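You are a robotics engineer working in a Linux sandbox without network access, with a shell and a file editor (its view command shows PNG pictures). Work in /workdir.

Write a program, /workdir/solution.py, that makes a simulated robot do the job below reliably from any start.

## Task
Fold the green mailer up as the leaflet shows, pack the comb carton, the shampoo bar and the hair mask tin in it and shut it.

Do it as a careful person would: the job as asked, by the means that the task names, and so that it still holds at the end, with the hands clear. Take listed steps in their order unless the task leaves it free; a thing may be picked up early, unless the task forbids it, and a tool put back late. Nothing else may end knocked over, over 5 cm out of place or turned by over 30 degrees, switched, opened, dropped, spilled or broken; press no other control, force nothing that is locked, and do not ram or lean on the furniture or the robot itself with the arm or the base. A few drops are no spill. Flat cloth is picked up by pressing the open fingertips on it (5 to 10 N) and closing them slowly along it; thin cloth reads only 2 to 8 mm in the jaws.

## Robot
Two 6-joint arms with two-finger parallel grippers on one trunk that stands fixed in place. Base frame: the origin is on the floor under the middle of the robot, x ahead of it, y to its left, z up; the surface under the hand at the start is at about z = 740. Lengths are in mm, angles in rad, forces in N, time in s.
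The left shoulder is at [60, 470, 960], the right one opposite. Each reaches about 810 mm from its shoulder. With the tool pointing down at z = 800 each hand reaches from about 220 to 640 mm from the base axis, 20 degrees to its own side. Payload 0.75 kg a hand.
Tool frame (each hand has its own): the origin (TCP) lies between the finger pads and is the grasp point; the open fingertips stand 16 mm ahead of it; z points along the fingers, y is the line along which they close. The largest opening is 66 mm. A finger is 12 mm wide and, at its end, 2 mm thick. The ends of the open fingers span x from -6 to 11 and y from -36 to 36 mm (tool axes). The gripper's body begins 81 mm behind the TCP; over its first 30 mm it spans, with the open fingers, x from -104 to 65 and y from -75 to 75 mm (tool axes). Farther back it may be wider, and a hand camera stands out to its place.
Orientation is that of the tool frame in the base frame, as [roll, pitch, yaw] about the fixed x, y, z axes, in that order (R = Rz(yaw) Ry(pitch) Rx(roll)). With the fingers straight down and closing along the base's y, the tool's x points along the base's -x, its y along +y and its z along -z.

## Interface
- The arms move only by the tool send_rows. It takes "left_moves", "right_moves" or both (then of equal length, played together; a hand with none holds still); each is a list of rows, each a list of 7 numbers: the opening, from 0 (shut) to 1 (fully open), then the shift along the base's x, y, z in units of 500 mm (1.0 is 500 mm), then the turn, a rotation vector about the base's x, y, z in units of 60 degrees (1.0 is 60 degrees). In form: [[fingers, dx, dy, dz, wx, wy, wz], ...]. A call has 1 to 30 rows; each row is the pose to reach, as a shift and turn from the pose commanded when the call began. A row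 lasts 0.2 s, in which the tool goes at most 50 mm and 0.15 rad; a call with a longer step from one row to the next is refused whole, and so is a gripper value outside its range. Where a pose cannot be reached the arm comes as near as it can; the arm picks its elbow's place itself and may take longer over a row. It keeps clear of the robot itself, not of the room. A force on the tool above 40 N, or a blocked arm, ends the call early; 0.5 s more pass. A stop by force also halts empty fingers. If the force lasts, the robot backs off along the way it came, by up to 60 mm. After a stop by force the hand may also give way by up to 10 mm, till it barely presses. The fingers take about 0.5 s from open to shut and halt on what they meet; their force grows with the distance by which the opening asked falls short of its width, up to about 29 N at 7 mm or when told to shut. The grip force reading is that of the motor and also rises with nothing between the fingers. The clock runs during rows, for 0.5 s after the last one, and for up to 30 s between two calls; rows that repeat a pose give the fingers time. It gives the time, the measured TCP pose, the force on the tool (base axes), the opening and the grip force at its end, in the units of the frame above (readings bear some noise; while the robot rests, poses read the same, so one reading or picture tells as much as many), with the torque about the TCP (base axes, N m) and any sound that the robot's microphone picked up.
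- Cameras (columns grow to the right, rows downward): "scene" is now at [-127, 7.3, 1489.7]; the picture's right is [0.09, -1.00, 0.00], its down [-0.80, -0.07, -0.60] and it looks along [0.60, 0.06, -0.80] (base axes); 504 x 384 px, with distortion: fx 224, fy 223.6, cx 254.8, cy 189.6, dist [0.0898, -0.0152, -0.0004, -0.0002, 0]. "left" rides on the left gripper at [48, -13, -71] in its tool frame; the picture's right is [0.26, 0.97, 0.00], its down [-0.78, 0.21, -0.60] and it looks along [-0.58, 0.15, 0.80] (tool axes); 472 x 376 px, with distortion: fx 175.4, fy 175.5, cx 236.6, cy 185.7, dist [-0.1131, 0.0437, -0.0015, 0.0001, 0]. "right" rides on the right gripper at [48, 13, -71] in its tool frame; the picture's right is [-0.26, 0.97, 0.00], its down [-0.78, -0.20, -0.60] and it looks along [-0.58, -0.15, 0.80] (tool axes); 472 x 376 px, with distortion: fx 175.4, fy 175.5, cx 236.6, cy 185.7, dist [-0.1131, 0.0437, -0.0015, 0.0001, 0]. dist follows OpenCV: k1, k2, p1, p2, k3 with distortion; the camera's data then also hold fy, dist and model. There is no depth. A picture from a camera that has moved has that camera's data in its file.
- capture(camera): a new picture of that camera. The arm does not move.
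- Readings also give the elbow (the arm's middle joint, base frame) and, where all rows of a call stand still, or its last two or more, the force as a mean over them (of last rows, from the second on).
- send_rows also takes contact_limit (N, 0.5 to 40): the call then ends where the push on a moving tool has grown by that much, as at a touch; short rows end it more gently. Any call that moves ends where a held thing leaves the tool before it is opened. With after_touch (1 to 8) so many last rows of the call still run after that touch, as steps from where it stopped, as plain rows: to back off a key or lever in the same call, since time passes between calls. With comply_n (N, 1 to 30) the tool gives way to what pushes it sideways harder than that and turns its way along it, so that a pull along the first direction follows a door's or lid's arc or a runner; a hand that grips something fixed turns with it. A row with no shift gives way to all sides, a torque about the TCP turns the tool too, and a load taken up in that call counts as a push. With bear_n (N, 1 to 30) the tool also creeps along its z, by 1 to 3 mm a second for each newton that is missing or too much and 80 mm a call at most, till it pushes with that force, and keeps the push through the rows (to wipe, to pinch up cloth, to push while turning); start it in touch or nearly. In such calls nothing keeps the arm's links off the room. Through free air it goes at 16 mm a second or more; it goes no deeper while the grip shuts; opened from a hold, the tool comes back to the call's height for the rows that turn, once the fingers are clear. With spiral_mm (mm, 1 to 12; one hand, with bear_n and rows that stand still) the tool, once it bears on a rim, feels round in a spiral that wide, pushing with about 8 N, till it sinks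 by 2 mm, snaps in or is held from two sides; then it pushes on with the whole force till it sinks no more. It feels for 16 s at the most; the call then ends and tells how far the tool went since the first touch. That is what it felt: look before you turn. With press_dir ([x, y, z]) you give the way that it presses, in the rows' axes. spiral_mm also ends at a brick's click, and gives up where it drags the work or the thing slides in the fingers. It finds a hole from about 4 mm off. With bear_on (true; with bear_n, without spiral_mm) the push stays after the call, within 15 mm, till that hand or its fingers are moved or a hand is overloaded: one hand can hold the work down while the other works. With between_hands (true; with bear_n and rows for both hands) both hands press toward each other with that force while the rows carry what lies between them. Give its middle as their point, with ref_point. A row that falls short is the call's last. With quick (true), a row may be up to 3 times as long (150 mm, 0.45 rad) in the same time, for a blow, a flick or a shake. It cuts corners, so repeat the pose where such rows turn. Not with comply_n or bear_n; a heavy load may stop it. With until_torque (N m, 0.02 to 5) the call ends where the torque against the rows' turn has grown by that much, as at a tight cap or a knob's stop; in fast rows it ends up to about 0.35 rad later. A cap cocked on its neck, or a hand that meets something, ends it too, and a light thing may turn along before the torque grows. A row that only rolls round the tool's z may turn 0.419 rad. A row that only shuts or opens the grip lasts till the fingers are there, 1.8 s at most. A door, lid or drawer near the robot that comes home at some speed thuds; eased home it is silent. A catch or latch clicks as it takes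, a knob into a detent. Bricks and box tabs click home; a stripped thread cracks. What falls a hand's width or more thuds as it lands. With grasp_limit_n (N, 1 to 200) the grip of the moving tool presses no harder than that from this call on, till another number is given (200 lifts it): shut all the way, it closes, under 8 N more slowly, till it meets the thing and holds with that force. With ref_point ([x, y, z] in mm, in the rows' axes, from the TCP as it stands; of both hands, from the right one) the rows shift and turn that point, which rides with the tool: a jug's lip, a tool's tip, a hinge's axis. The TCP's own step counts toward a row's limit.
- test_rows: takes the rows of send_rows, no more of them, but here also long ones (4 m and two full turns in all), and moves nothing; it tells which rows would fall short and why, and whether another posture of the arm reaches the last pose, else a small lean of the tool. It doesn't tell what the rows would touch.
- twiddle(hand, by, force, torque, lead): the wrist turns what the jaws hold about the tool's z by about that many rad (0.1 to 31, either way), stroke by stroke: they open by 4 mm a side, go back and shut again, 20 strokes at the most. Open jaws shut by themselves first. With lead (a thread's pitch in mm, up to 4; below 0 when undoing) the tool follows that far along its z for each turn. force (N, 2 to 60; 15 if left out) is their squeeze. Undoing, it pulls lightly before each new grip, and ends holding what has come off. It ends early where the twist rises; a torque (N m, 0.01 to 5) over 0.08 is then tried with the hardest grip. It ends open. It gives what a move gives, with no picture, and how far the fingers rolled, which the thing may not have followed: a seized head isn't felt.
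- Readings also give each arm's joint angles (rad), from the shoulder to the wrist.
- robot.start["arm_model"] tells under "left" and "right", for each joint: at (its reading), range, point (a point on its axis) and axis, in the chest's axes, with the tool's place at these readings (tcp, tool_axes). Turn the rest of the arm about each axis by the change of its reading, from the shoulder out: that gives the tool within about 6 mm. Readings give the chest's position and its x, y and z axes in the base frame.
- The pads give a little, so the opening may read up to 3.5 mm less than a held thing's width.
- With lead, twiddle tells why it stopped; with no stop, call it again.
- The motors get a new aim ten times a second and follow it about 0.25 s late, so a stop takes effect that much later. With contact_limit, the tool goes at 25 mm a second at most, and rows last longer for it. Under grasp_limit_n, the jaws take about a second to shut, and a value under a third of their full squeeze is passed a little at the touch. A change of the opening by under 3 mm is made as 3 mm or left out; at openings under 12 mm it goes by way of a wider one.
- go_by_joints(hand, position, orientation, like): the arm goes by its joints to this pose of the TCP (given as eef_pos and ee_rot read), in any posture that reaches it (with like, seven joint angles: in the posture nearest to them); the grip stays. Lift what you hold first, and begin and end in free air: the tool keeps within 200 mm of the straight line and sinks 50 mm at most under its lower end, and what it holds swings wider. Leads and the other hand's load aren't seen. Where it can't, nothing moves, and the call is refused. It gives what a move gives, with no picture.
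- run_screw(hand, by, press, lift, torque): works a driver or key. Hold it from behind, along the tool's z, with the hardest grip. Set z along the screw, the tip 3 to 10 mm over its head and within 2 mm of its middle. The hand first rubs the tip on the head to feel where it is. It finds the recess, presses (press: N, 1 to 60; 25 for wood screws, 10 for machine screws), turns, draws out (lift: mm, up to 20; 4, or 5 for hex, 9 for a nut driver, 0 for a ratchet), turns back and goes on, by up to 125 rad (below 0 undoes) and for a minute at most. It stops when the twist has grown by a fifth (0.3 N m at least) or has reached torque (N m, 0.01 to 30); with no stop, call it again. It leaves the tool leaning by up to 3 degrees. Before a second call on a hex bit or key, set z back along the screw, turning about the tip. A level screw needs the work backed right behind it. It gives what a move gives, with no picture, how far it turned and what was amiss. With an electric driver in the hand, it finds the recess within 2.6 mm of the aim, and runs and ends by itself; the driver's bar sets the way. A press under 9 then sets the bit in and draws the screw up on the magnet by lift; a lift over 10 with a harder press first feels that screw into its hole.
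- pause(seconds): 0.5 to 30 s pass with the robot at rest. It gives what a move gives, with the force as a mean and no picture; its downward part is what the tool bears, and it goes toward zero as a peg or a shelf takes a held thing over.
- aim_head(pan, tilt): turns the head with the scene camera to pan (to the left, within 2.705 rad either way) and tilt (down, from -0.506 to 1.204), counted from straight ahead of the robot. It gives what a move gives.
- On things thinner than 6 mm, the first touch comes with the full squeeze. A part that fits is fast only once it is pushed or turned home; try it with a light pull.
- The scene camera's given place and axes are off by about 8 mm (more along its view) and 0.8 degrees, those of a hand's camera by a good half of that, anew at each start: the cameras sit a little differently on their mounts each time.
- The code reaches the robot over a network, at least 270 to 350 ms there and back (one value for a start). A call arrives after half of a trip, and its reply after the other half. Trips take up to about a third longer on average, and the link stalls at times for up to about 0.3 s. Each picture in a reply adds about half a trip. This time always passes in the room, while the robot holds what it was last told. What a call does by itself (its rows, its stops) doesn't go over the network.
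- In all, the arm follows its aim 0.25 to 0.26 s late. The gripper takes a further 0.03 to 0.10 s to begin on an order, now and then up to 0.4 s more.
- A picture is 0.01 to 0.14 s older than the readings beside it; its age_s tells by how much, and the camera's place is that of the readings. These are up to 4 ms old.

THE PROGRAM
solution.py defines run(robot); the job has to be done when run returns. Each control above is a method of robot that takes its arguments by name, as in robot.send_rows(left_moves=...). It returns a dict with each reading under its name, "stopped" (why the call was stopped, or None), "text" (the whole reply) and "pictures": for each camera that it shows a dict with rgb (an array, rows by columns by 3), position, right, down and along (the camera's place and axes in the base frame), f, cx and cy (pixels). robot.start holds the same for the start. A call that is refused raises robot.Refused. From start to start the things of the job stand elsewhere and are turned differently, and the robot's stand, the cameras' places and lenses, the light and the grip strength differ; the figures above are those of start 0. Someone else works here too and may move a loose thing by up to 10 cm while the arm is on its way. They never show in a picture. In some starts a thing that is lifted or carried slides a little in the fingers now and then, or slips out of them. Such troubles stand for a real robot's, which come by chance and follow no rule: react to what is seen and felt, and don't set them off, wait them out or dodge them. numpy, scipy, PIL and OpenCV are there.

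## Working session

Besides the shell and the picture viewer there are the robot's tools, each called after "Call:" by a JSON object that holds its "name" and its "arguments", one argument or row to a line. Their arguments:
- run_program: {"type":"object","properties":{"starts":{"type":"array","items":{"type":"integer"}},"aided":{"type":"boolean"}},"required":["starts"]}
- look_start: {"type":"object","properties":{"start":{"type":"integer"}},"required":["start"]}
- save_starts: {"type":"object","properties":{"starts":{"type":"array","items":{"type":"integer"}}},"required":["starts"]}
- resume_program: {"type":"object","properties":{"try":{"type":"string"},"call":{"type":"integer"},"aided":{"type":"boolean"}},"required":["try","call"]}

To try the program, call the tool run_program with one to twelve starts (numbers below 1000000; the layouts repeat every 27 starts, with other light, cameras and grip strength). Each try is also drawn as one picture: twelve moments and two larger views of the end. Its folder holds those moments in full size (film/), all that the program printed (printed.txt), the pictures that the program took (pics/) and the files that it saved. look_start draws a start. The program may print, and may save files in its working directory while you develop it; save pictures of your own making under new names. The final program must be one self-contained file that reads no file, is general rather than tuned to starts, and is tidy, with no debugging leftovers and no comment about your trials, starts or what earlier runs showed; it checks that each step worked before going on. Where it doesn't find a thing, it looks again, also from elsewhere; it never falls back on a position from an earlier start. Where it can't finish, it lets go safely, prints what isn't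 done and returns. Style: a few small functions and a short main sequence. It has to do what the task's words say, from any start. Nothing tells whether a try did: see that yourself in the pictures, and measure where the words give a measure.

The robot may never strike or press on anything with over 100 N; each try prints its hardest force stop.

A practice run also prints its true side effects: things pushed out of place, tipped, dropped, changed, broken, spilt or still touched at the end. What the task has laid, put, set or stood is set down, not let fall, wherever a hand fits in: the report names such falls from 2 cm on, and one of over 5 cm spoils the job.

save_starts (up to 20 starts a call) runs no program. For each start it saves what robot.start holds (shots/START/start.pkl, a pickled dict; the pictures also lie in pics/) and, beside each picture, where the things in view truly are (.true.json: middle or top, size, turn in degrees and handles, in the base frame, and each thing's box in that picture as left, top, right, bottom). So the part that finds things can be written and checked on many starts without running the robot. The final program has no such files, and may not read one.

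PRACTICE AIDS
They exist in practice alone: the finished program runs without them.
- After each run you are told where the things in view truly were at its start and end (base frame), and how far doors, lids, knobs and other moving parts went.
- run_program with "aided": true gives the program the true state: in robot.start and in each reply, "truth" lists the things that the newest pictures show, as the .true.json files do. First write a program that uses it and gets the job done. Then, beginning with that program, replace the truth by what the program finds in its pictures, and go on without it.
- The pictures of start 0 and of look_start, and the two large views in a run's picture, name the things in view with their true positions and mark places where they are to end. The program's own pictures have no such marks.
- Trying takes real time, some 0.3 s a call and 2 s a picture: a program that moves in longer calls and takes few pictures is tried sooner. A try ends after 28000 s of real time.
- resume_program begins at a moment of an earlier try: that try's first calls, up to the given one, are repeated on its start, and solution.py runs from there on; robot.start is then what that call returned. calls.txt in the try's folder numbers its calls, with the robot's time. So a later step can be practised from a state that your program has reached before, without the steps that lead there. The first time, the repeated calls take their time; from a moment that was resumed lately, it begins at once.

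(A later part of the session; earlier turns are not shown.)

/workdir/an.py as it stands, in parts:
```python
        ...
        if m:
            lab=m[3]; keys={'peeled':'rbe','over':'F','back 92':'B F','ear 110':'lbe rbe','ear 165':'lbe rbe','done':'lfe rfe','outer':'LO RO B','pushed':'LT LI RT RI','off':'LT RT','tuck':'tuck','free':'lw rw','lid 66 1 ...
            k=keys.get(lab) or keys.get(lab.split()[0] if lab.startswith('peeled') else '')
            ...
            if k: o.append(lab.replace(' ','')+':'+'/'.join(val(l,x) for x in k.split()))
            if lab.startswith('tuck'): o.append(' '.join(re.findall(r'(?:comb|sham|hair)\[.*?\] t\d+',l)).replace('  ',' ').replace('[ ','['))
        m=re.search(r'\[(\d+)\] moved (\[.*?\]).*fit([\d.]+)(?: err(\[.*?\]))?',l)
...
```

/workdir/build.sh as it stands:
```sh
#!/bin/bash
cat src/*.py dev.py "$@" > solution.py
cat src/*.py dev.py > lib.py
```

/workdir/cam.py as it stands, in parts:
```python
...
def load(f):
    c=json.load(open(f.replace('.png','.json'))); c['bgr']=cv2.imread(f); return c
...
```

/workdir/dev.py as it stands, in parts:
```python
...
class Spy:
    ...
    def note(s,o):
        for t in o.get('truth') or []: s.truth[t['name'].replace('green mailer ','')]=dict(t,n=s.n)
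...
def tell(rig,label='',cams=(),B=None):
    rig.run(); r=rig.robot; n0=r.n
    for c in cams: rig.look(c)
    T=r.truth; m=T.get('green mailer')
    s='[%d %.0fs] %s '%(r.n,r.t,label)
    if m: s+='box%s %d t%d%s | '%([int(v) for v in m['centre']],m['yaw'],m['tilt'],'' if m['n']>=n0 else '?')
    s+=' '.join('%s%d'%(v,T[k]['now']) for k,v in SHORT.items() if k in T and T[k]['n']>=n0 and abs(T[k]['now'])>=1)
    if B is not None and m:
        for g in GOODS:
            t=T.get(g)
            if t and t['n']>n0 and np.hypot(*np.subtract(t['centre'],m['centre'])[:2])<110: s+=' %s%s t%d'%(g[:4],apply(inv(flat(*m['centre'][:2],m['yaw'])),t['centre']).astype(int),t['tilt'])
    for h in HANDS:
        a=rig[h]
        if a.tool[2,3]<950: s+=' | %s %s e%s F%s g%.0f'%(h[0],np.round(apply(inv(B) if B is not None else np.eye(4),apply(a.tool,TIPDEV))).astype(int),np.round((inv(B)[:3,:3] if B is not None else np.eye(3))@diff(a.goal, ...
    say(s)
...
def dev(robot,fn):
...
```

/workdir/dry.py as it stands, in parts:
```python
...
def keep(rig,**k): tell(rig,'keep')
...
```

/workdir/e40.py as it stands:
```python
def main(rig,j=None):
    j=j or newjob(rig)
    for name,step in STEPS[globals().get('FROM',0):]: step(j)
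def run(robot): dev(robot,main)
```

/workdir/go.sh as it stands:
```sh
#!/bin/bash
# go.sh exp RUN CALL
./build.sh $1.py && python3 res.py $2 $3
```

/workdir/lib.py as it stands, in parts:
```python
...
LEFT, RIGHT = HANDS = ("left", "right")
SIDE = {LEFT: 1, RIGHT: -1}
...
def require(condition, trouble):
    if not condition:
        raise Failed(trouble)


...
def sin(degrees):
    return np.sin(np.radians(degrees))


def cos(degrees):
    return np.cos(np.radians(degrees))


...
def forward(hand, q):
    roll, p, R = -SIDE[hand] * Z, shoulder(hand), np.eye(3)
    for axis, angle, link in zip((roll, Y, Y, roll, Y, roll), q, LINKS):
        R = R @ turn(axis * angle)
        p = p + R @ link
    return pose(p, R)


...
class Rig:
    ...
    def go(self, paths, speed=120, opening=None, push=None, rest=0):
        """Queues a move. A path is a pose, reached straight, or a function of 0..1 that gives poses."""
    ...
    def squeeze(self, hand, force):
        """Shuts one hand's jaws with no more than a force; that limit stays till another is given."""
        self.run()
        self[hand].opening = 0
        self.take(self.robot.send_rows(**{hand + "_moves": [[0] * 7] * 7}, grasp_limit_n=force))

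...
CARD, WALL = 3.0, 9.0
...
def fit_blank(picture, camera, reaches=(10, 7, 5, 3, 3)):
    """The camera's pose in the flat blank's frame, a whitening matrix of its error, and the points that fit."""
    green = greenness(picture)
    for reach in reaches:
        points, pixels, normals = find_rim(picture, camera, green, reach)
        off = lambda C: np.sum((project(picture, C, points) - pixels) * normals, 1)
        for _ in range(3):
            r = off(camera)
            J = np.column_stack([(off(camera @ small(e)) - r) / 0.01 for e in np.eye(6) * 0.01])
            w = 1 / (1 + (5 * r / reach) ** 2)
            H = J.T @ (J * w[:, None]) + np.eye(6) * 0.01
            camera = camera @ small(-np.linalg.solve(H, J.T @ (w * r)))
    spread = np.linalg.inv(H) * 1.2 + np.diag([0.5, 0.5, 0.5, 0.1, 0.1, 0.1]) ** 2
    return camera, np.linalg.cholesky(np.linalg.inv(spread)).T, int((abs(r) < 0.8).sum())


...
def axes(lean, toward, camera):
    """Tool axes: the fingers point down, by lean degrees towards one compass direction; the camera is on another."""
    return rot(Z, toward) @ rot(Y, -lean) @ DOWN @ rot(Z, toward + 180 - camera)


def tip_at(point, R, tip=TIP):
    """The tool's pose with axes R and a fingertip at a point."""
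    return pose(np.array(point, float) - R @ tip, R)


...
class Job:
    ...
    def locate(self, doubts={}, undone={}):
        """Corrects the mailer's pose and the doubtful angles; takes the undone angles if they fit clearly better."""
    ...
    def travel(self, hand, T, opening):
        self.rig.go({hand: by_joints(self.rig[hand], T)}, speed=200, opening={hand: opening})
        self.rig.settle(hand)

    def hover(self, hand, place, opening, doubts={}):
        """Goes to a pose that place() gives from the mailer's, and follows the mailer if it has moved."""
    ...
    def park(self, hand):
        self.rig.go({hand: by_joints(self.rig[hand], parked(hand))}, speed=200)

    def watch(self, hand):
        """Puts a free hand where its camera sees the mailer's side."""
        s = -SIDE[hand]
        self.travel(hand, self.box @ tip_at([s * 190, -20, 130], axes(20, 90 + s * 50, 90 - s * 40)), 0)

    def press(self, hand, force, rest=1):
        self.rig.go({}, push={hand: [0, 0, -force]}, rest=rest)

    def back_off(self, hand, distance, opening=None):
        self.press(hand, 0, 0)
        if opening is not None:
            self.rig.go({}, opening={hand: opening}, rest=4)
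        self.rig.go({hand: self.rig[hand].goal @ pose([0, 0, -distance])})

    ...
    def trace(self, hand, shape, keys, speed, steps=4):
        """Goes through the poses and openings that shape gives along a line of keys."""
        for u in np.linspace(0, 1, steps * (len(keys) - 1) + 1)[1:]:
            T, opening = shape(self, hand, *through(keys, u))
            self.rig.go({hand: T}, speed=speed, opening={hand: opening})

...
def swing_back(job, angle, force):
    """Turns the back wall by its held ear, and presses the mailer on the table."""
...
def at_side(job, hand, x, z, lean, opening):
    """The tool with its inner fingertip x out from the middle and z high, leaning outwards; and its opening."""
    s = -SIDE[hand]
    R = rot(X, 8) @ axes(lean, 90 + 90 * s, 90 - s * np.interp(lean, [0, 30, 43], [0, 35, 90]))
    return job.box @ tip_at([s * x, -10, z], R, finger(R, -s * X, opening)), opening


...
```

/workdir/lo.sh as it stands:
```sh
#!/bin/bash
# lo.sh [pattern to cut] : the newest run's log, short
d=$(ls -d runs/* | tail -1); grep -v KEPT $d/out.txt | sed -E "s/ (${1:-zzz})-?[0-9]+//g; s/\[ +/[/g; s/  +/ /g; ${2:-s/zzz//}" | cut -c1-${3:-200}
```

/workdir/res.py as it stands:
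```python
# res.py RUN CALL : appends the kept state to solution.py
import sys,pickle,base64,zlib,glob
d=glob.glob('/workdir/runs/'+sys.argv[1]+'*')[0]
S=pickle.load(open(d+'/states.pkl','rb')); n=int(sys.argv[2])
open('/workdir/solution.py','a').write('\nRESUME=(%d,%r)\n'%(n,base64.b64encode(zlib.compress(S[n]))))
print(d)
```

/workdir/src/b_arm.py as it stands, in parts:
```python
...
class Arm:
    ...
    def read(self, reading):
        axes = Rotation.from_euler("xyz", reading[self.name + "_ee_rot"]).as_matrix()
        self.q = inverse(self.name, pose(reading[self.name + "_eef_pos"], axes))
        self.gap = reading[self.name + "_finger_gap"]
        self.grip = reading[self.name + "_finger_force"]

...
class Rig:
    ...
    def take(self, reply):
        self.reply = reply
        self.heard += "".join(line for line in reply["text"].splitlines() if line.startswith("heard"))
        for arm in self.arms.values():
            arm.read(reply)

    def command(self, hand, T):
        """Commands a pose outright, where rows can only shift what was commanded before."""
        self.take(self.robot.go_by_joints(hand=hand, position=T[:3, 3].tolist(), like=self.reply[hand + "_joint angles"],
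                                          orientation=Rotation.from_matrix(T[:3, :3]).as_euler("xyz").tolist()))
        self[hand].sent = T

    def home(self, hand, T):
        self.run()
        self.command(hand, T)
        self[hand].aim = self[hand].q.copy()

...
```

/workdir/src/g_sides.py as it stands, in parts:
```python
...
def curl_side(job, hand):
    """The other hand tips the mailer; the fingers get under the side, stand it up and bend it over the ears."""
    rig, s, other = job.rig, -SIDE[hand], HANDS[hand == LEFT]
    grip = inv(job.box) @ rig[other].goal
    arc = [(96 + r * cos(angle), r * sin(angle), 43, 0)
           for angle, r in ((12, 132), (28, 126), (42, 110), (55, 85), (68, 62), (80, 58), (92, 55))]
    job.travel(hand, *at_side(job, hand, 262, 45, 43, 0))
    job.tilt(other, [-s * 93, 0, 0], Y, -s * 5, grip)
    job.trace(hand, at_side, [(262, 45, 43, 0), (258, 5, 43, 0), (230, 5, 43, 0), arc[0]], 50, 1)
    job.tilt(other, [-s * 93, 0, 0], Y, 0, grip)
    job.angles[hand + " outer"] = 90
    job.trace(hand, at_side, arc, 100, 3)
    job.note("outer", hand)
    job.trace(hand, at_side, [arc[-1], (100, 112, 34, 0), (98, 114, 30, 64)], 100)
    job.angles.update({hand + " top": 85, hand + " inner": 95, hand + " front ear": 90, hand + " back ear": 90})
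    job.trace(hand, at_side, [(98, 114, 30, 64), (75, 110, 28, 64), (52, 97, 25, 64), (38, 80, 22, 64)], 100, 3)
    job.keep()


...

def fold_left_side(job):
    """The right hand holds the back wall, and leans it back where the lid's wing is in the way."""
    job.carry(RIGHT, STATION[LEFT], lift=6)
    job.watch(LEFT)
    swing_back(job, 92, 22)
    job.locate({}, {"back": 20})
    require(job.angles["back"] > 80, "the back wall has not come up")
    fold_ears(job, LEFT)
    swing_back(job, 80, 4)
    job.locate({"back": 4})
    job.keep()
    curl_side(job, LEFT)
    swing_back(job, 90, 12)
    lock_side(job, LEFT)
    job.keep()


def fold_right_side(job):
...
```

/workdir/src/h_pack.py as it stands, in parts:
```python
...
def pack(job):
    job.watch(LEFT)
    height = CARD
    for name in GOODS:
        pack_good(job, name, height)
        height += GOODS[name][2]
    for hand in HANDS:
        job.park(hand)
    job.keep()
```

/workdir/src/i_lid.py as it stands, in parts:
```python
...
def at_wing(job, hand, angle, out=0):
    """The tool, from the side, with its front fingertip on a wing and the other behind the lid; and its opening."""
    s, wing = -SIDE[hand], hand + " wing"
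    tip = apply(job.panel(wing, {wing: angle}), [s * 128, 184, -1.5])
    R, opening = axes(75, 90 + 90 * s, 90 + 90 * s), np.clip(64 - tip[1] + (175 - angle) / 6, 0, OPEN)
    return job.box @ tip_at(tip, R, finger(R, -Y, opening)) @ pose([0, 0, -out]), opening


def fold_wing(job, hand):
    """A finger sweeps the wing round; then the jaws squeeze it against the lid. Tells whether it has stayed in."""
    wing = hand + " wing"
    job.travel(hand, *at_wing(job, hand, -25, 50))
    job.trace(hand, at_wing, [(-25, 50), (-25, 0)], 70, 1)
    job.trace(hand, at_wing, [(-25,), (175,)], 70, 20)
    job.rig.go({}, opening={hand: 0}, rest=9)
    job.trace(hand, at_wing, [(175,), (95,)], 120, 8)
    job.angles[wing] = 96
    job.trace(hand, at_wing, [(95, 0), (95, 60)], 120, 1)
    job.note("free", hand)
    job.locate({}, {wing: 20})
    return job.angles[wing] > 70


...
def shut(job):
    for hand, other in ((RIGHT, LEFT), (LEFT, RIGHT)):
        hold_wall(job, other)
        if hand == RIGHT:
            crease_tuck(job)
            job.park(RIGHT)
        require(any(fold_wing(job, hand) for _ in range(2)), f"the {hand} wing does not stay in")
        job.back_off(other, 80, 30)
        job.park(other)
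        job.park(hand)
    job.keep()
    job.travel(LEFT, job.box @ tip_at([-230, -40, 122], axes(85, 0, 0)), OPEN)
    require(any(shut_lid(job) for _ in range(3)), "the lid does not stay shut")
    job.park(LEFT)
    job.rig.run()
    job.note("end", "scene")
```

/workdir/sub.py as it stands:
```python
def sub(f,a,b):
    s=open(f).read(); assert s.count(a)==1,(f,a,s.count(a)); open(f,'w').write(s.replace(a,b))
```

```bash
cd /workdir && for s in 117 118; do grep -E 'done|outer|pushed| off |ALT.*[LR]O' runs/072_start$s/out.txt | sed -E 's/\[ +/[/g; s/  +/ /g; s/ (lfe|rfe|lw|rw)-?[0-9]+//g' | cut -c1-220; grep heard runs/072_start$s/printed.txt | cut -c1-100; echo; done;  grep heard runs/072_start116/printed.txt | cut -c1-100; ls runs/072_start116/pics | tail -20
```

```text
[164 421s] done box[393, -60, 742] -121 t0 | F92 B51 lbe91 rbe87 | l [-94 -20 94] e[0 -2 -2] F[-2 3 -8] g14 | r [93 32 30] e[0 -1 -1] F[1 1 -1] g2
[171 440s] outer box[384, -64, 742] -118 t0 | B83 lbe91 rbe91 LO84 LT8 LI3 | l [-96 -9 55] e[-2 1 0] F[-9 10 5] g0 | r [94 22 11] e[4 -1 -3] F[-5 -11 8] g2
[179 461s] pushed box[387, -61, 741] -120 t0 | F87 B91 lbe89 rbe88 LO90 LT81 LI99 | l [-87 -11 6] e[2 -1 -9] F[-10 13 20] g9 | r [93 19 6] e[3 -2 -2] F[-2 0 7] g2
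 [183] moved [3.4 -6.9 2.4] fit0.50 err[0.1 -0.9 0.4] B 90(91) LO 90(90) LT 85(81) LI 95(98) ALT -0.09 LO48 LT39 LI64
[186 475s] off box[386, -61, 741] -120 t0 | B91 lbe89 rbe89 LO89 LT93 LI86 | l [-86 -15 82] e[-1 -7 -18] F[2 -2 -8] g0 | r [91 22 6] e[3 -2 -2] F[-2 0 6] g2
[210 536s] done box[388, -60, 741] -118 t0 | F91 B90 lbe89 rbe89 LO90 LT93 LI87 | l [-91 -22 4] e[2 -8 -18] F[1 -1 7] g8 | r [93 -19 95] e[-1 0 -1] F[-1 -1 -8] g14
[219 565s] outer box[390, 28, 741] -77 t0 | F90 lbe89 rbe89 LO90 LT93 LI87 RO89 RT10 RI4 | l [-93 -22 3] e[-4 -5 -18] F[-7 12 14] g8 | r [97 -8 53] e[3 2 -1] F[-9 -11 6] g0
[227 584s] pushed box[389, 28, 745] -78 t2 | F90 lbe89 rbe89 LO89 LT93 LI87 RO90 RT76 RI104 | l [-93 -21 10] e[-4 -5 -12] F[2 -3 -7] g8 | r [88 -14 12] e[-1 -4 -3] F[-2 1 12] g9
[231 592s] pushed box[389, 27, 746] -78 t2 | F90 lbe89 rbe89 LO89 LT92 LI87 RO89 RT80 RI100 | l [-93 -20 11] e[-4 -4 -11] F[3 -5 -6] g8 | r [89 -16 8] e[0 -6 -7] F[2 6 10] g9
 [235] moved [-2.3 2.2 -1.7] fit0.52 err[0.5 1.9 -1.6] B 90(?) RO 90(90) RT 85(80) RI 95(99) ALT -0.20 RO48 RT40 RI65
[239 606s] off box[391, 28, 748] -78 t2 | lbe89 rbe89 LO89 LT92 LI87 RO89 RT79 RI99 | l [-90 -24 13] e[-4 -3 -9] F[2 -3 -3] g8 | r [88 -8 98] e[2 0 -2] F[0 -1 -8] g0
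   [178] ['heard: click, click']
   [230] ['heard: click, click']

[161 430s] done box[386, -60, 742] -119 t0 | F90 B50 lbe91 rbe89 | l [-92 -18 97] e[1 0 1] F[0 0 -8] g14 | r [91 35 31] e[0 -1 -1] F[2 2 -2] g2
[168 448s] outer box[378, -63, 742] -116 t0 | B80 lbe91 rbe93 LO85 LT10 LI3 | l [-98 -8 55] e[-4 2 0] F[-2 4 5] g0 | r [92 23 15] e[3 0 -2] F[-8 -12 9] g2
[176 468s] pushed box[376, -60, 741] -116 t0 | F88 B91 lbe89 rbe92 LO89 LT69 LI109 | l [-85 -15 8] e[4 -5 -7] F[-8 7 7] g11 | r [92 21 8] e[2 -1 -3] F[-4 -5 4] g2
[180 476s] pushed box[379, -60, 741] -117 t0 | F88 B91 lbe89 rbe91 LO89 LT80 LI100 | l [-87 -16 5] e[2 -6 -10] F[4 -7 9] g9 | r [92 21 8] e[2 -1 -3] F[-2 -2 5] g2
 [184] moved [3.3 -7.4 3.2] fit0.60 err[0.2 -0.4 -0.4] B 91(91) LO 90(90) LT 85(80) LI 95(100) ALT -0.13 LO49 LT43 LI68
[187 490s] off box[379, -60, 741] -117 t0 | B91 lbe89 rbe91 LO89 LT89 LI89 | l [-88 -10 97] e[-2 -2 -3] F[0 0 -8] g0 | r [89 23 8] e[2 -1 -2] F[0 0 5] g2
[211 550s] done box[381, -61, 741] -119 t0 | F91 B89 lbe89 rbe89 LO89 LT90 LI90 | l [-91 -13 23] e[2 -4 1] F[1 -2 7] g8 | r [93 -18 94] e[0 0 -2] F[-2 -2 -8] g14
[220 578s] outer box[391, 27, 741] -76 t0 | F90 lbe89 rbe89 LO90 LT90 LI90 RO87 RT12 RI2 | l [-95 -13 22] e[-3 2 0] F[-6 10 12] g8 | r [97 -8 54] e[3 2 -1] F[-10 -10 4] g0
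[228 597s] pushed box[389, 24, 742] -77 t0 | F90 B88 lbe89 rbe89 LO89 LT89 LI90 RO90 RT80 RI100 | l [-93 -14 22] e[0 0 0] F[0 1 0] g8 | r [89 -13 18] e[0 -3 3] F[2 4 18] g8
 [232] moved [-2. -2. 0.7] fit0.69 err[0.4 0.9 -0.3] B 88(?) RO 90(90) RT 85(80) RI 95(99) ALT -0.22 RO48 RT40 RI65
[235 611s] off box[389, 24, 741] -77 t0 | F90 lbe89 rbe89 LO89 LT89 LI90 RO89 RT90 RI89 | l [-91 -12 22] e[0 -1 0] F[-1 1 4] g8 | r [86 -9 100] e[0 -1 0] F[-1 -3 -9] g0
   [179] ['heard: click, click']
   [227] ['heard: click, click']

212_left.json
212_left.png
215_left.json
215_left.png
217_left.json
217_left.png
218_right.json
218_right.png
223_left.json
223_left.png
228_left.json
228_left.png
233_left.json
233_left.png
237_left.json
237_left.png
240_left.json
240_left.png
241_right.json
241_right.png
```

```bash
cd /workdir && python3 - <<'E'
from sub import sub
sub('dev.py',"    if B is not None and m:\n","""    for sd,a in (('left','L'),('right','R')):
        v=[T.get(sd+k) for k in (' outer wall',' wall top',' inner wall')]
        if all(v) and min(t['n'] for t in v)>=n0 and sum(t['now'] for t in v)>250:
            o,t,i=np.cumsum([t['now'] for t in v]); s+=' %stab%.1f/%.1f'%(a,93+71*cos(o)+7*cos(t)+70*cos(i),1.5+71*sin(o)+7*sin(t)+70*sin(i))
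    if B is not None and m:
""")
E
cat > e52.py <<'E'
def main(rig,j):
    hand=LEFT
    swing_back(j,90,12)
    j.note('start',LEFT,RIGHT)
    j.locate({'left outer':8,'left top':20,'left inner':20,'back':3})
    j.trace(hand, at_side, [(38, 80, 22, 64), (35, 60, 14, 63), (37, 38, 6, 60), (44, 22, 2, 53), (56, 11, 0, 40),
                              (66, 8, 0, 30), (73, 8, 0, 23)], 100, 3)
    j.note('low',LEFT)
    j.angles.update({'left outer':90,'left top':66,'left inner':100})
    j.locate({'left outer':3,'left top':5,'left inner':5,'back':3})
    for force in (6,6):
        rig.go({hand: at_side(j, hand, 81, 24, 0, 16)[0]}, speed=50, opening={hand: 16}, push={hand: [0, 0, 0]}, rest=2)
        j.note('up24',LEFT)
        rig.go({hand: at_side(j, hand, 83, 50, 0, 13)[0]}, speed=50, opening={hand: 13}, rest=2)
        j.note('up50',LEFT)
        rig.squeeze(hand, force)
        j.note('squeezed',LEFT)
        for z in (40,30,20,10):
            rig.go({hand: at_side(j, hand, 85, z, 0, 9)[0]}, speed=20, push={hand: [0, 0, -force]})
            j.note('z%d'%z,LEFT)
        if 'click' in rig.heard: break
def run(robot): dev(robot,main)
E
./go.sh e52 072_start116 185
```

```text
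/workdir/runs/072_start116
```

Call:
{"name": "resume_program", "arguments": {
  "try": "runs/072_start116",
  "call": 185,
  "aided": true
}}

```text
start 116: the program ran to its end; ended at 522 s after 28 calls; force stops 0; side effects: order box right back ear is still touched; order box left side is still touched; order box left inner is still touched; picture: runs/073_start116/film.png
truly, at the start (base frame, mm): green mailer middle [353.0, -99.0, 741.0], turned -116.0 degrees; comb carton middle [586.0, 181.0, 748.0], turned -138.0 degrees; green mailer inside top [357.0, -101.0, 743.0], turned -116.0 degrees; shampoo bar middle [316.0, 224.0, 750.0], turned 36.0 degrees; hair mask tin middle [472.0, 226.0, 749.0], turned 7.0 degrees; green mailer left inner wall middle [445.0, 85.0, 741.0], turned to 0.0 degrees (shut 90.0, open 0.0); green mailer front wall middle [269.0, -57.0, 741.0], turned to 0.0 degrees (shut 90.0, open 0.0); green mailer left outer wall middle [411.0, 16.0, 741.0], turned to -0.0 degrees (shut 90.0, open 0.0); green mailer back wall middle [438.0, -141.0, 741.0], turned to -0.0 degrees (shut 90.0, open 0.0); green mailer left front ear middle [322.0, 46.0, 741.0], turned to -0.0 degrees (shut 90.0, open 0.0); green mailer left wall top middle [428.0, 51.0, 741.0], turned to 0.0 degrees (shut 90.0, open 0.0); green mailer left back ear middle [488.0, -36.0, 741.0], turned to 0.0 degrees (shut 90.0, open 0.0); green mailer right outer wall middle [296.0, -215.0, 741.0], turned to -0.0 degrees (shut 90.0, open 0.0); green mailer right front ear middle [218.0, -162.0, 741.0], turned to -0.0 degrees (shut 90.0, open 0.0); green mailer right back ear middle [385.0, -245.0, 741.0], turned to 0.0 degrees (shut 90.0, open 0.0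); green mailer right wall top middle [278.0, -249.0, 741.0], turned to 0.0 degrees (shut 90.0, open 0.0)
truly, at the end (base frame, mm): green mailer middle [382.0, -66.0, 741.0], turned -116.0 degrees; comb carton middle [349.0, -774.0, 748.0], turned 80.0 degrees; green mailer inside top [385.0, -68.0, 743.0], turned -116.0 degrees; shampoo bar middle [352.0, -646.0, 750.0], turned -120.0 degrees; green mailer left inner wall middle [420.0, 12.0, 779.0], turned to 100.1 degrees (shut 90.0, open 0.0); green mailer left outer wall middle [423.0, 17.0, 777.0], turned to 90.3 degrees (shut 90.0, open 0.0); green mailer right back ear middle [372.0, -160.0, 775.0], turned to 92.8 degrees (shut 90.0, open 0.0); green mailer left front ear middle [391.0, 30.0, 777.0], turned to 89.9 degrees (shut 90.0, open 0.0); green mailer left wall top middle [421.0, 14.0, 813.0], turned to 80.2 degrees (shut 90.0, open 0.0); green mailer left back ear middle [451.0, 0.0, 775.0], turned to 89.8 degrees (shut 90.0, open 0.0); green mailer right outer wall middle [325.0, -182.0, 742.0], turned to 0.6 degrees (shut 90.0, open 0.0); green mailer right wall top middle [308.0, -217.0, 742.0], turned to 0.0 degrees (shut 90.0, open 0.0); green mailer right front ear middle [265.0, -134.0, 775.0], turned to -32.6 degrees (shut 90.0, open 0.0); green mailer back wall middle [435.0, -92.0, 777.0], turned to 90.4 degrees (shut 90.0, open 0.0); green mailer front wall middle [328.0, -39.0, 777.0], turned to 87.4 degrees (shut 90.0, open 0.0); green mailer left lid wing middle [483.0, 5.0, 870.0], turned to -1.2 degrees (shut 90.0, open 0.0)
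truly, parts that move: green mailer left inner wall turns from 90 (shut) to 0 (open) degrees: 0 at the start, 0 to 110.8 on the way, 100.1 at the end; green mailer front wall turns from 90 (shut) to 0 (open) degrees: 0 at the start, 0 to 158.6 on the way, 87.4 at the end; green mailer left outer wall turns from 90 (shut) to 0 (open) degrees: -0 at the start, -0 to 90.4 on the way, 90.3 at the end; green mailer back wall turns from 90 (shut) to 0 (open) degrees: -0 at the start, -0.6 to 92.4 on the way, 90.4 at the end; green mailer left front ear turns from 90 (shut) to 0 (open) degrees: -0 at the start, -69 to 157.1 on the way, 89.9 at the end; green mailer left wall top turns from 90 (shut) to 0 (open) degrees: 0 at the start, 0 to 94.1 on the way, 80.2 at the end; green mailer left back ear turns from 90 (shut) to 0 (open) degrees: 0 at the start, 0 to 150.7 on the way, 89.8 at the end; green mailer right outer wall turns from 90 (shut) to 0 (open) degrees: -0 at the start, -0.1 to 2.1 on the way, 0.6 at the end
```

```bash
cd /workdir && ./lo.sh 'lfe|rfe|lbe|lw|rw' 's/\| r .*//'; grep heard $(ls -d runs/* | tail -1)/printed.txt
```

```text
[188 493s] start box[381, -68, 741] -115 t0 | B91 rbe94 LO90 LT66 LI11 | l [-67 -21 69] e[-2 1 2] F[-6 7 -1] g64 
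 [190] moved [11.9 -12. 8.6] fit0.50 err[0.9 -0.7 0.5] LO 83(90) LT 80(66) LI 95(12) B 90(91)
[192 500s] low box[381, -68, 741] -115 t0 | F87 B91 rbe94 LO89 LT93 LI69 Ltab66.1/5.3 | l [-79 -9 15] e[5 1 7] F[12 -21 0] g26 
 [197] moved [-0.9 -0.9 0.2] fit0.36 err[-0.1 -1.5 0.7] LO 91(89) LT 66(92) LI 100(72) B 89(91)
[199 505s] up24 box[379, -66, 745] -114 t2 | F87 B91 rbe93 LO89 LT75 LI95 RO2 Ltab75.7/5.3 | l [-83 -13 22] e[6 -3 -2] F[9 -18 -10] g18 
[203 510s] up50 box[382, -65, 742] -116 t0 | F87 B90 rbe92 LO89 LT69 LI109 Ltab85.0/5.0 | l [-89 -9 53] e[1 1 3] F[13 -19 -4] g14 
[205 514s] squeezed box[382, -65, 743] -116 t1 | F86 B90 rbe92 LO90 LT69 LI110 Ltab86.5/5.0 | l [-90 -9 55] e[-1 1 5] F[-4 6 -1] g9 
[207 516s] z40 box[381, -65, 742] -116 t0 | F86 B90 rbe92 LO90 LT80 LI100 Ltab86.5/3.7 | l [-90 -9 50] e[0 1 10] F[3 -4 22] g9 
[209 517s] z30 box[382, -66, 742] -116 t0 | F86 B90 rbe92 LO90 LT80 LI100 Ltab86.5/3.7 | l [-89 -7 48] e[0 3 18] F[-1 3 26] g9 
[211 519s] z20 box[382, -66, 741] -116 t0 | F87 B90 rbe92 LO90 LT80 LI100 Ltab86.5/3.7 | l [-89 -4 42] e[0 5 21] F[-1 4 27] g9 
[213 522s] z10 box[382, -66, 741] -116 t0 | F87 B90 rbe92 LO90 LT80 LI100 Ltab86.5/3.7 | l [-89 -1 33] e[0 8 23] F[-4 8 25] g9 
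   [206] ['heard: click, click']
```

```bash
cd /workdir && grep -E '^   \[[0-9]+\] \[' runs/072_start11[678]/printed.txt | cut -c1-260; python3 - <<'E'
import pickle,numpy as np
np.set_printoptions(precision=1,suppress=True,linewidth=200)
L=pickle.load(open('runs/072_start117/log.pkl','rb'))
for n,name,k,o in L:
    if 174<=n<=190:
        rows=k.get('left_moves')
        print(n,name,{a:b for a,b in k.items() if 'moves' not in a and a not in('like','orientation')},len(rows or []),np.array(rows[-1])*[66,500,500,500,60,60,60] if rows else '',o.get('left_eef_pos'),o.get('left_finger_gap'),o.get('left_finger_force'),o.get('right_finger_force'),o.get('left_wrist_force'))
E
```

```text
runs/072_start116/printed.txt:   [65] ['stopped in row 5 (right hand): the held thing left the tool; the commanded pose is now the measured one']
runs/072_start117/printed.txt:   [44] ['stopped in row 5 (left hand): the held thing left the tool; the commanded pose is now the measured one']
runs/072_start117/printed.txt:   [173] ['stopped in row 26 (left hand): the held thing left the tool; the commanded pose is now the measured one']
runs/072_start117/printed.txt:   [178] ['heard: click, click']
runs/072_start117/printed.txt:   [221] ['stopped in row 22 (right hand): the held thing left the tool; the commanded pose is now the measured one']
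runs/072_start117/printed.txt:   [230] ['heard: click, click']
runs/072_start117/printed.txt:   [236] ['right hand out of reach, approached as far as the arm can: row 3 (row 3: the arm would meet the other arm; short by 10.0 mm and 0.0 rad)']
runs/072_start117/printed.txt:   [341] ['stopped in row 22 (right hand): the held thing left the tool; the commanded pose is now the measured one']
runs/072_start117/printed.txt:   [344] ['stopped in row 4 (right hand): the held thing left the tool; the commanded pose is now the measured one']
runs/072_start118/printed.txt:   [170] ['stopped in row 25 (left hand): the held thing left the tool; the commanded pose is now the measured one']
runs/072_start118/printed.txt:   [179] ['heard: click, click']
runs/072_start118/printed.txt:   [222] ['stopped in row 21 (right hand): the held thing left the tool; the commanded pose is now the measured one']
runs/072_start118/printed.txt:   [227] ['heard: click, click']
runs/072_start118/printed.txt:   [333] ['stopped in row 25 (right hand): the held thing left the tool; the commanded pose is now the measured one']
174 go_by_joints {'hand': 'left', 'position': [433.80753552961073, 14.680676058912374, 811.5610354634224]} 0  [424.9, 20.6, 779.5] 13.6 0.1 26.1 [-12.6, 16.3, -0.1]
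175 go_by_joints {'hand': 'right', 'position': [344.8836229822193, -131.50274633372328, 752.9684964061934]} 0  [424.9, 20.4, 779.7] 13.6 0.1 26.5 [-8.6, 11.9, -0.8]
176 send_rows {} 1 [14.  0.  0.  0.  0.  0.  0.] [425.0, 20.2, 779.9] 13.6 0.0 26.0 [-8.0, 10.5, 0.4]
177 send_rows {'grasp_limit_n': 3} 7 [0 0 0 0 0 0 0] [424.8, 19.5, 780.0] 8.8 14.5 25.9 [-3.8, 5.1, 1.5]
178 send_rows {} 8 [  0.   -7.9   7.9 -46.3   2.8   2.1  -0. ] [426.4, 18.1, 763.5] 8.8 14.0 25.7 [-9.7, 12.9, 19.6]
179 capture {'camera': 'left'} 0  None None None None None
180 send_rows {'grasp_limit_n': 200} 10 [ 30.   -5.7  -1.6 134.5  -3.4  -2.6   0.2] [413.6, 27.7, 851.8] 29.7 0.0 25.9 [14.3, -18.3, -3.4]
181 send_rows {} 21 [  0.    8.  -11.4  -9.1 -27.7   5.9  85.9] [419.0, 15.6, 843.2] 0.0 19.9 26.5 [14.3, -19.4, -3.9]
182 capture {'camera': 'left'} 0  None None None None None
183 capture {'camera': 'right'} 0  None None None None None
184 send_rows {} 10 [  0.  -24.7  19.1 -91.    5.9   4.7   2.7] [413.5, 13.8, 829.6] 0.0 20.4 26.0 [9.3, -11.1, 35.3]
185 send_rows {} 3 [  0.   16.  -18.9  90.   -6.3  -4.8  -0.4] [410.1, 19.2, 839.2] 0.0 21.0 25.9 [2.1, -2.4, -8.3]
186 capture {'camera': 'left'} 0  None None None None None
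187 send_rows {} 21 [ 30.    0.7  10.3 -24.9  28.7  -2.3 -86.3] [410.6, 23.6, 838.6] 30.1 0.1 26.6 [-16.5, 20.0, 0.1]
188 send_rows {} 10 [  0.   -1.    1.5 -82.4   0.4   0.1  -0.3] [410.5, 25.9, 761.7] 8.4 25.7 26.5 [-4.3, 6.0, 6.1]
189 send_rows {} 9 [ 0.   1.8 -5.5 15.5 -1.3 -0.8 -0.1] [411.3, 23.2, 763.5] 8.4 25.6 0.1 [9.3, -10.6, -1.4]
190 capture {'camera': 'left'} 0  None None None None None
```

```bash
cd /workdir && python3 - <<'E'
import pickle,numpy as np,glob
np.set_printoptions(precision=1,suppress=True,linewidth=200)
L=pickle.load(open('runs/072_start117/log.pkl','rb'))
for n,name,k,o in L:
    if n in(173,174,175): print(n,o['stopped'],[l for l in o['text'].split('\n') if not l.startswith(('t:','left_','right_','chest','head'))],o['t'],o['left_eef_pos'])
for f in sorted(glob.glob('runs/0[67]*/log.pkl')):
  L=pickle.load(open(f,'rb')); s=[]
  for i,(n,name,k,o) in enumerate(L):
    if name=='go_by_joints' and n>3:
        h=k['hand']; d=np.array(o[h+'_eef_pos'])-k['position']
        if o['stopped'] or np.linalg.norm(d)>25: s.append((n,h[0],d.round(),o['stopped'],[l[:90] for l in o['text'].split('\n') if not l.startswith(('t:','left_','right_','chest','head','left joints','right joints'))]))
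  if s: print(f[5:17],s)
E
```

```text
173 stopped in row 26 (left hand): the held thing left the tool; the commanded pose is now the measured one ["left joints allow a turn about the tool's z of: [0.175, -5.76]", "right joints allow a turn about the tool's z of: [4.189, -1.92]", 'stopped in row 26 (left hand): the held thing left the tool; the commanded pose is now the measured one'] 452.4 [421.1, 16.9, 778.4]
174 stopped (left hand): the held thing left the tool; the commanded pose is now the measured one ['stopped (left hand): the held thing left the tool; the commanded pose is now the measured one'] 453.9 [424.9, 20.6, 779.5]
175 None [] 454.9 [424.9, 20.4, 779.7]
060_start12/ [(191, 'l', array([ -6.,   7., -25.]), None, [])]
063_start102 [(67, 'l', array([ -4.,   6., -29.]), None, [])]
070_start114 [(203, 'l', array([-11.,   3., -27.]), None, [])]
071_start113 [(173, 'l', array([-12.,   4., -32.]), None, [])]
072_start116 [(67, 'r', array([ -5.,  -7., -30.]), None, [])]
072_start117 [(45, 'l', array([ -8.,   7., -29.]), None, []), (174, 'l', array([ -9.,   6., -32.]), 'stopped (left hand): the held thing left the tool; the commanded pose is now the measured one', ['stopped (left hand): the held thing left the tool; the commanded pose is now the measured ']), (223, 'r', array([-10.,  -4., -27.]), None, [])]
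072_start118 [(171, 'l', array([-10.,   4., -31.]), None, []), (224, 'r', array([ -9.,  -5., -27.]), None, [])]
073_start116 [(201, 'l', array([ -5.,   7., -31.]), None, [])]
```

```bash
cd /workdir && grep -hE '\] flat ' runs/0[67]*/out.txt | sed -E 's/.* (lw-?[0-9]+)? ?(rw-?[0-9]+)? tuck[0-9]+/\1 \2/; s/\[[^]]*\]//g' | cut -c1-150 | tail -24; python3 - <<'E'
import pickle,numpy as np,glob
for s in (117,118):
  L=pickle.load(open(f'runs/072_start{s}/log.pkl','rb')); print([(n,k.get('camera')) for n,name,k,o in L if name=='capture' and n>310])
E
ls runs/072_start117/pics/*.png | tail -18 | xargs -n1 basename | tr '\n' ' '
```

```text
 rw172 comb t0 sham t0 hair t0 | l  e F g9 | r  e F g8
 rw96 comb t0 sham t0 hair t0 | l  e F g8 | r  e F g9
 rw172 comb t0 sham t0 hair t0 | l  e F g9 | r  e F g8
 rw95 comb t0 sham t0 hair t0 | l  e F g8 | r  e F g9
 rw172 comb t0 sham t0 hair t0 | l  e F g9 | r  e F g8
 rw96 comb t0 sham t0 hair t0 | l  e F g8 | r  e F g9
 rw172 comb t0 sham t0 hair t0 | l  e F g9 | r  e F g8
 rw96 comb t0 sham t0 hair t0 | l  e F g8 | r  e F g9
 rw172 comb t0 sham t0 hair t0 | l  e F g8 | r  e F g8
 rw96 comb t1 sham t1 hair t1 | l  e F g8 | r  e F g9
[(311, 'right'), (312, 'left'), (313, 'right'), (314, 'scene'), (315, 'left'), (316, 'right'), (321, 'left'), (322, 'right'), (328, 'left'), (329, 'left'), (330, 'right'), (331, 'scene'), (332, 'left'), (333, 'right'), (338, 'left'), (339, 'right'), (348, 'right'), (351, 'left'), (352, 'right'), (354, 'scene')]
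[(311, 'right'), (316, 'left'), (317, 'right'), (323, 'left'), (324, 'left'), (325, 'right'), (330, 'left'), (331, 'right'), (337, 'right'), (340, 'left'), (341, 'right'), (343, 'scene')]
360_right.png 361_scene.png 362_left.png 363_right.png 368_left.png 369_right.png 376_left.png 377_left.png 378_right.png 379_scene.png 380_left.png 381_right.png 386_left.png 387_right.png 397_right.png 400_left.png 401_right.png 403_scene.png 
```

```bash
cd /workdir && grep -hE '\] over .*LO' runs/0[67]*/out.txt | grep -v comb | sed -E 's/ (lfe|rfe|lbe|rbe|lw|rw|F)-?[0-9]+//g; s/\| [lr] .*//; s/.*\] over box\[[^]]*\]//' | sort | uniq | tail -24 | tr '\n' ';'
```

```text
 -112 t0 | B82 LO92 LT61 LI15 ; -113 t0 | B81 LO92 LT62 LI15 ; -114 t0 | B81 LO90 LT66 LI13 ; -114 t0 | B81 LO91 LT67 LI13 ; -114 t0 | B81 LO92 LT61 LI16 ; -114 t0 | B82 LO92 LT61 LI15 ; -114 t0 | B83 LO91 LT69 LI13 ; -115 t0 | B81 LO90 LT63 LI17 ; -115 t0 | B81 LO91 LT66 LI14 ; -115 t0 | B82 LO90 LT66 LI14 ; -116 t0 | B81 LO90 LT66 LI14 ; -117 t0 | B82 LO90 LT65 LI14 ; -118 t0 | B82 LO91 LT62 LI13 ; -119 t0 | B81 LO91 LT64 LI11 ; -120 t0 | LO90 LT68 LI13 ; -77 t0 | LO90 LT80 LI99 RO90 RT70 RI14 ; -78 t0 | LO90 LT80 LI99 RO90 RT67 RI14 ; -78 t0 | LO90 LT85 LI94 RO90 RT66 RI13 ; -78 t0 | LO90 LT88 LI91 RO90 RT63 RI13 ; -79 t0 | LO89 LT87 LI93 RO90 RT71 RI11 ;
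```

```bash
cd /workdir && python3 - <<'E'
from sub import sub
sub('src/b_arm.py','''        self.take(self.robot.go_by_joints(hand=hand, position=T[:3, 3].tolist(), like=self.reply[hand + "_joint angles"],
                                          orientation=Rotation.from_matrix(T[:3, :3]).as_euler("xyz").tolist()))
        self[hand].sent = T
''','''        for _ in range(3):
            self.take(self.robot.go_by_joints(hand=hand, position=T[:3, 3].tolist(), like=self.reply[hand + "_joint angles"],
                                              orientation=Rotation.from_matrix(T[:3, :3]).as_euler("xyz").tolist()))
            if not self.reply["stopped"]:
                break
        self[hand].sent = forward(hand, self[hand].q) if self.reply["stopped"] else T
''')
s=open('src/g_sides.py').read()
a=s.index('    job.angles.update({hand + " top": 85'); b=s.index('def fold_left_side')
s=s[:a]+'''    job.angles.update({hand + " top": 65, hand + " inner": 14, hand + " front ear": 90, hand + " back ear": 90})
    job.trace(hand, at_side, [(98, 114, 30, 64), (75, 110, 28, 64), (52, 97, 25, 64), (38, 80, 22, 64)], 100, 3)
    job.keep()


def lock_side(job, hand):
    """The jaws bring the inner wall against the outer one, and push it down with a light grip till its tabs click."""
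    rig = job.rig
    job.locate({"back": 3, hand + " outer": 3, hand + " top": 5, hand + " inner": 5})
    job.trace(hand, at_side, [(38, 80, 22, 64), (35, 60, 14, 63), (37, 38, 6, 60), (44, 22, 2, 53), (56, 11, 0, 40),
                              (66, 8, 0, 30), (73, 8, 0, 23), (81, 24, 0, 16)], 100, 3)
    rig.heard = ""
    for force in (6, 4, 12):
        job.press(hand, 0, 0)
        rig.go({hand: at_side(job, hand, 82, 50, 0, 13)[0]}, speed=50, opening={hand: 13}, rest=2)
        rig.squeeze(hand, force)
        job.note("gripped", hand)
        rig.go({hand: at_side(job, hand, 84, 41, 0, 9)[0]}, speed=20, push={hand: [0, 0, -7]}, rest=5)
        with suppress(Stopped):
            rig.run()
        job.note("pushed", hand)
        if rig.heard.count("click") >= 2:
            break
    job.back_off(hand, 70, 30)
    rig.run(grasp_limit_n=200)
    job.angles.update({hand + " outer": 90, hand + " top": 85, hand + " inner": 95})
    job.watch(hand)
    job.locate({"back": 2}, {hand + " outer": 48, hand + " top": 40, hand + " inner": 65})
    require(job.angles[hand + " outer"] > 80, f"the {hand} wall's tabs do not hold")
    job.keep()


def press_side(job, hand):
    """Shut fingertips press a side wall's tabs all the way home."""
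    on_top = lambda z: job.box @ tip_at([-SIDE[hand] * 86, -8, z], axes(20, 90, 90 + 90 * SIDE[hand]))
    job.hover(hand, lambda: on_top(105), 0)
    job.rig.go({hand: on_top(75)}, speed=40)
    job.press(hand, 18, 6)
    with suppress(Stopped):
        job.rig.run()
    job.rig.go({hand: on_top(105)}, push={hand: [0, 0, 0]})
    job.note("off", hand)


'''+s[b:]
s=s.replace('''    lock_side(job, LEFT)
    job.keep()
''','''    lock_side(job, LEFT)
    press_side(job, LEFT)
    job.keep()
''').replace('''    job.park(LEFT)
    job.keep()
''','''    job.watch(LEFT)
    press_side(job, RIGHT)
    job.keep()
''')
open('src/g_sides.py','w').write(s)
sub('src/h_pack.py','''    job.watch(LEFT)
    height = CARD''','''    height = CARD''')
sub('src/i_lid.py','''Tells whether it has stayed in."""
    wing = hand + " wing"
    job.travel(hand, *at_wing(job, hand, -25, 50))
''','''Tells whether they had it."""
    job.hover(hand, lambda: at_wing(job, hand, -25, 50)[0], at_wing(job, hand, -25)[1])
''')
sub('src/i_lid.py','''rest=9)
    job.trace(hand, at_wing, [(175,), (95,)], 120, 8)
    job.angles[wing] = 96
''','''rest=9)
    job.rig.run()
    folded = 5.5 < job.rig[hand].gap < 14
    job.note("flat", hand)
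    job.trace(hand, at_wing, [(175,), (95,)], 120, 8)
    job.angles[hand + " wing"] = 96 * folded
''')
sub('src/i_lid.py','''    job.locate({}, {wing: 20})
    return job.angles[wing] > 70
''','''    return folded
''')
sub('src/i_lid.py','wing does not stay in','wing could not be folded')
E
grep -n "watch\|park" src/g_sides.py; python3 dry.py e40.py L 0 | sed -n 5,16p
```

```text
111:    job.watch(hand)
132:    job.watch(LEFT)
160:    job.park(RIGHT)
163:    job.watch(RIGHT)
168:    job.park(RIGHT)
171:    job.watch(LEFT)
  167s back 45 {'l.low': 17, 'r.low': 16, 'r.cam-lid': 0, 'r.cam-right wing': 0, 'r.fing-back': 0, 'r.fing-lid': 0, 'r.fing-right wing': 0, 'r.rail-lid': 0, 'r.rail-right wing': 0, 'r.body-lid': 0, 'r.body-tuck': 0, 'r.body-right wing': 0} 
  171s back 92 {'l.low': 17, 'r.mount-right front ear': 7} 
  174s keep {'r.fing-back': 0, 'r.fing-lid': 0, 'r.fing-right wing': 0, 'r.rail-lid': 0, 'r.rail-right wing': 0, 'r.body-lid': 0, 'r.body-tuck': 0, 'r.body-right wing': 0, 'r.mount-lid': 0, 'r.mount-tuck': 2, 'r.mount-right wing': 1, 'r.cam-lid': 0, 'r.cam-right wing': 0} 
  197s ear 165 {'hh': 26, 'r.fing-back': 1, 'r.fing-lid': 2, 'r.fing-right wing': 5, 'r.rail-lid': 7, 'r.rail-right wing': 0, 'r.cam-lid': 0, 'r.cam-tuck': 5, 'r.cam-right wing': 0, 'r.mount-front': 9, 'r.mount-right front ear': 6} 
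  224s ear 162 {'hh': 29, 'r.fing-back': 0, 'r.fing-lid': 0, 'r.fing-right wing': 0, 'r.rail-lid': 0, 'r.rail-right wing': 0, 'r.body-lid': 0, 'r.body-tuck': 0, 'r.body-right wing': 0, 'r.mount-lid': 5, 'r.mount-tuck': 4, 'r.mount-right wing': 8, 'r.cam-lid': 0, 'r.cam-right wing': 0, 'l.fing-front': 0} 
  229s done {'l.fing-front': 0} 
  243s outer {'l.low': 19} 
  253s gripped {'r.mount-right front ear': 9, 'l.rail-left inner': 0} 
  287s ear 165 {'hh': 24, 'r.fing-right wing': 9} 
  305s ear 162 {'hh': 26, 'r.fing-front': 0} 
  310s done {'r.fing-front': 0} 
  333s outer {'r.low': 19, 'r.fing-right wing': 9, 'r.rail-tuck': 4, 'l.fing-front': 0} 
```

```bash
cd /workdir && python3 - <<'E'
from sub import sub
sub('src/i_lid.py','''    job.hover(hand, lambda: at_wing(job, hand, -25, 50)[0], at_wing(job, hand, -25)[1])
''','''    job.travel(hand, *at_wing(job, hand, -25, 50))
''')
sub('an.py',"'pushed':'LT LI RT RI'","'pushed':'LT RT'")
sub('an.py',"            if lab.startswith('tuck')","            if lab in('flat','gripped','pushed'): o.append('g'+'/'.join(re.findall(r' g(\\d+)',l))+(' F'+'/'.join(re.findall(r'F\\[.*?(-?\\d+)\\]',l)) if lab=='pushed' else ''))\n            if lab.startswith('tuck')")
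E
./build.sh e40.py
```

```text
(no output)
```

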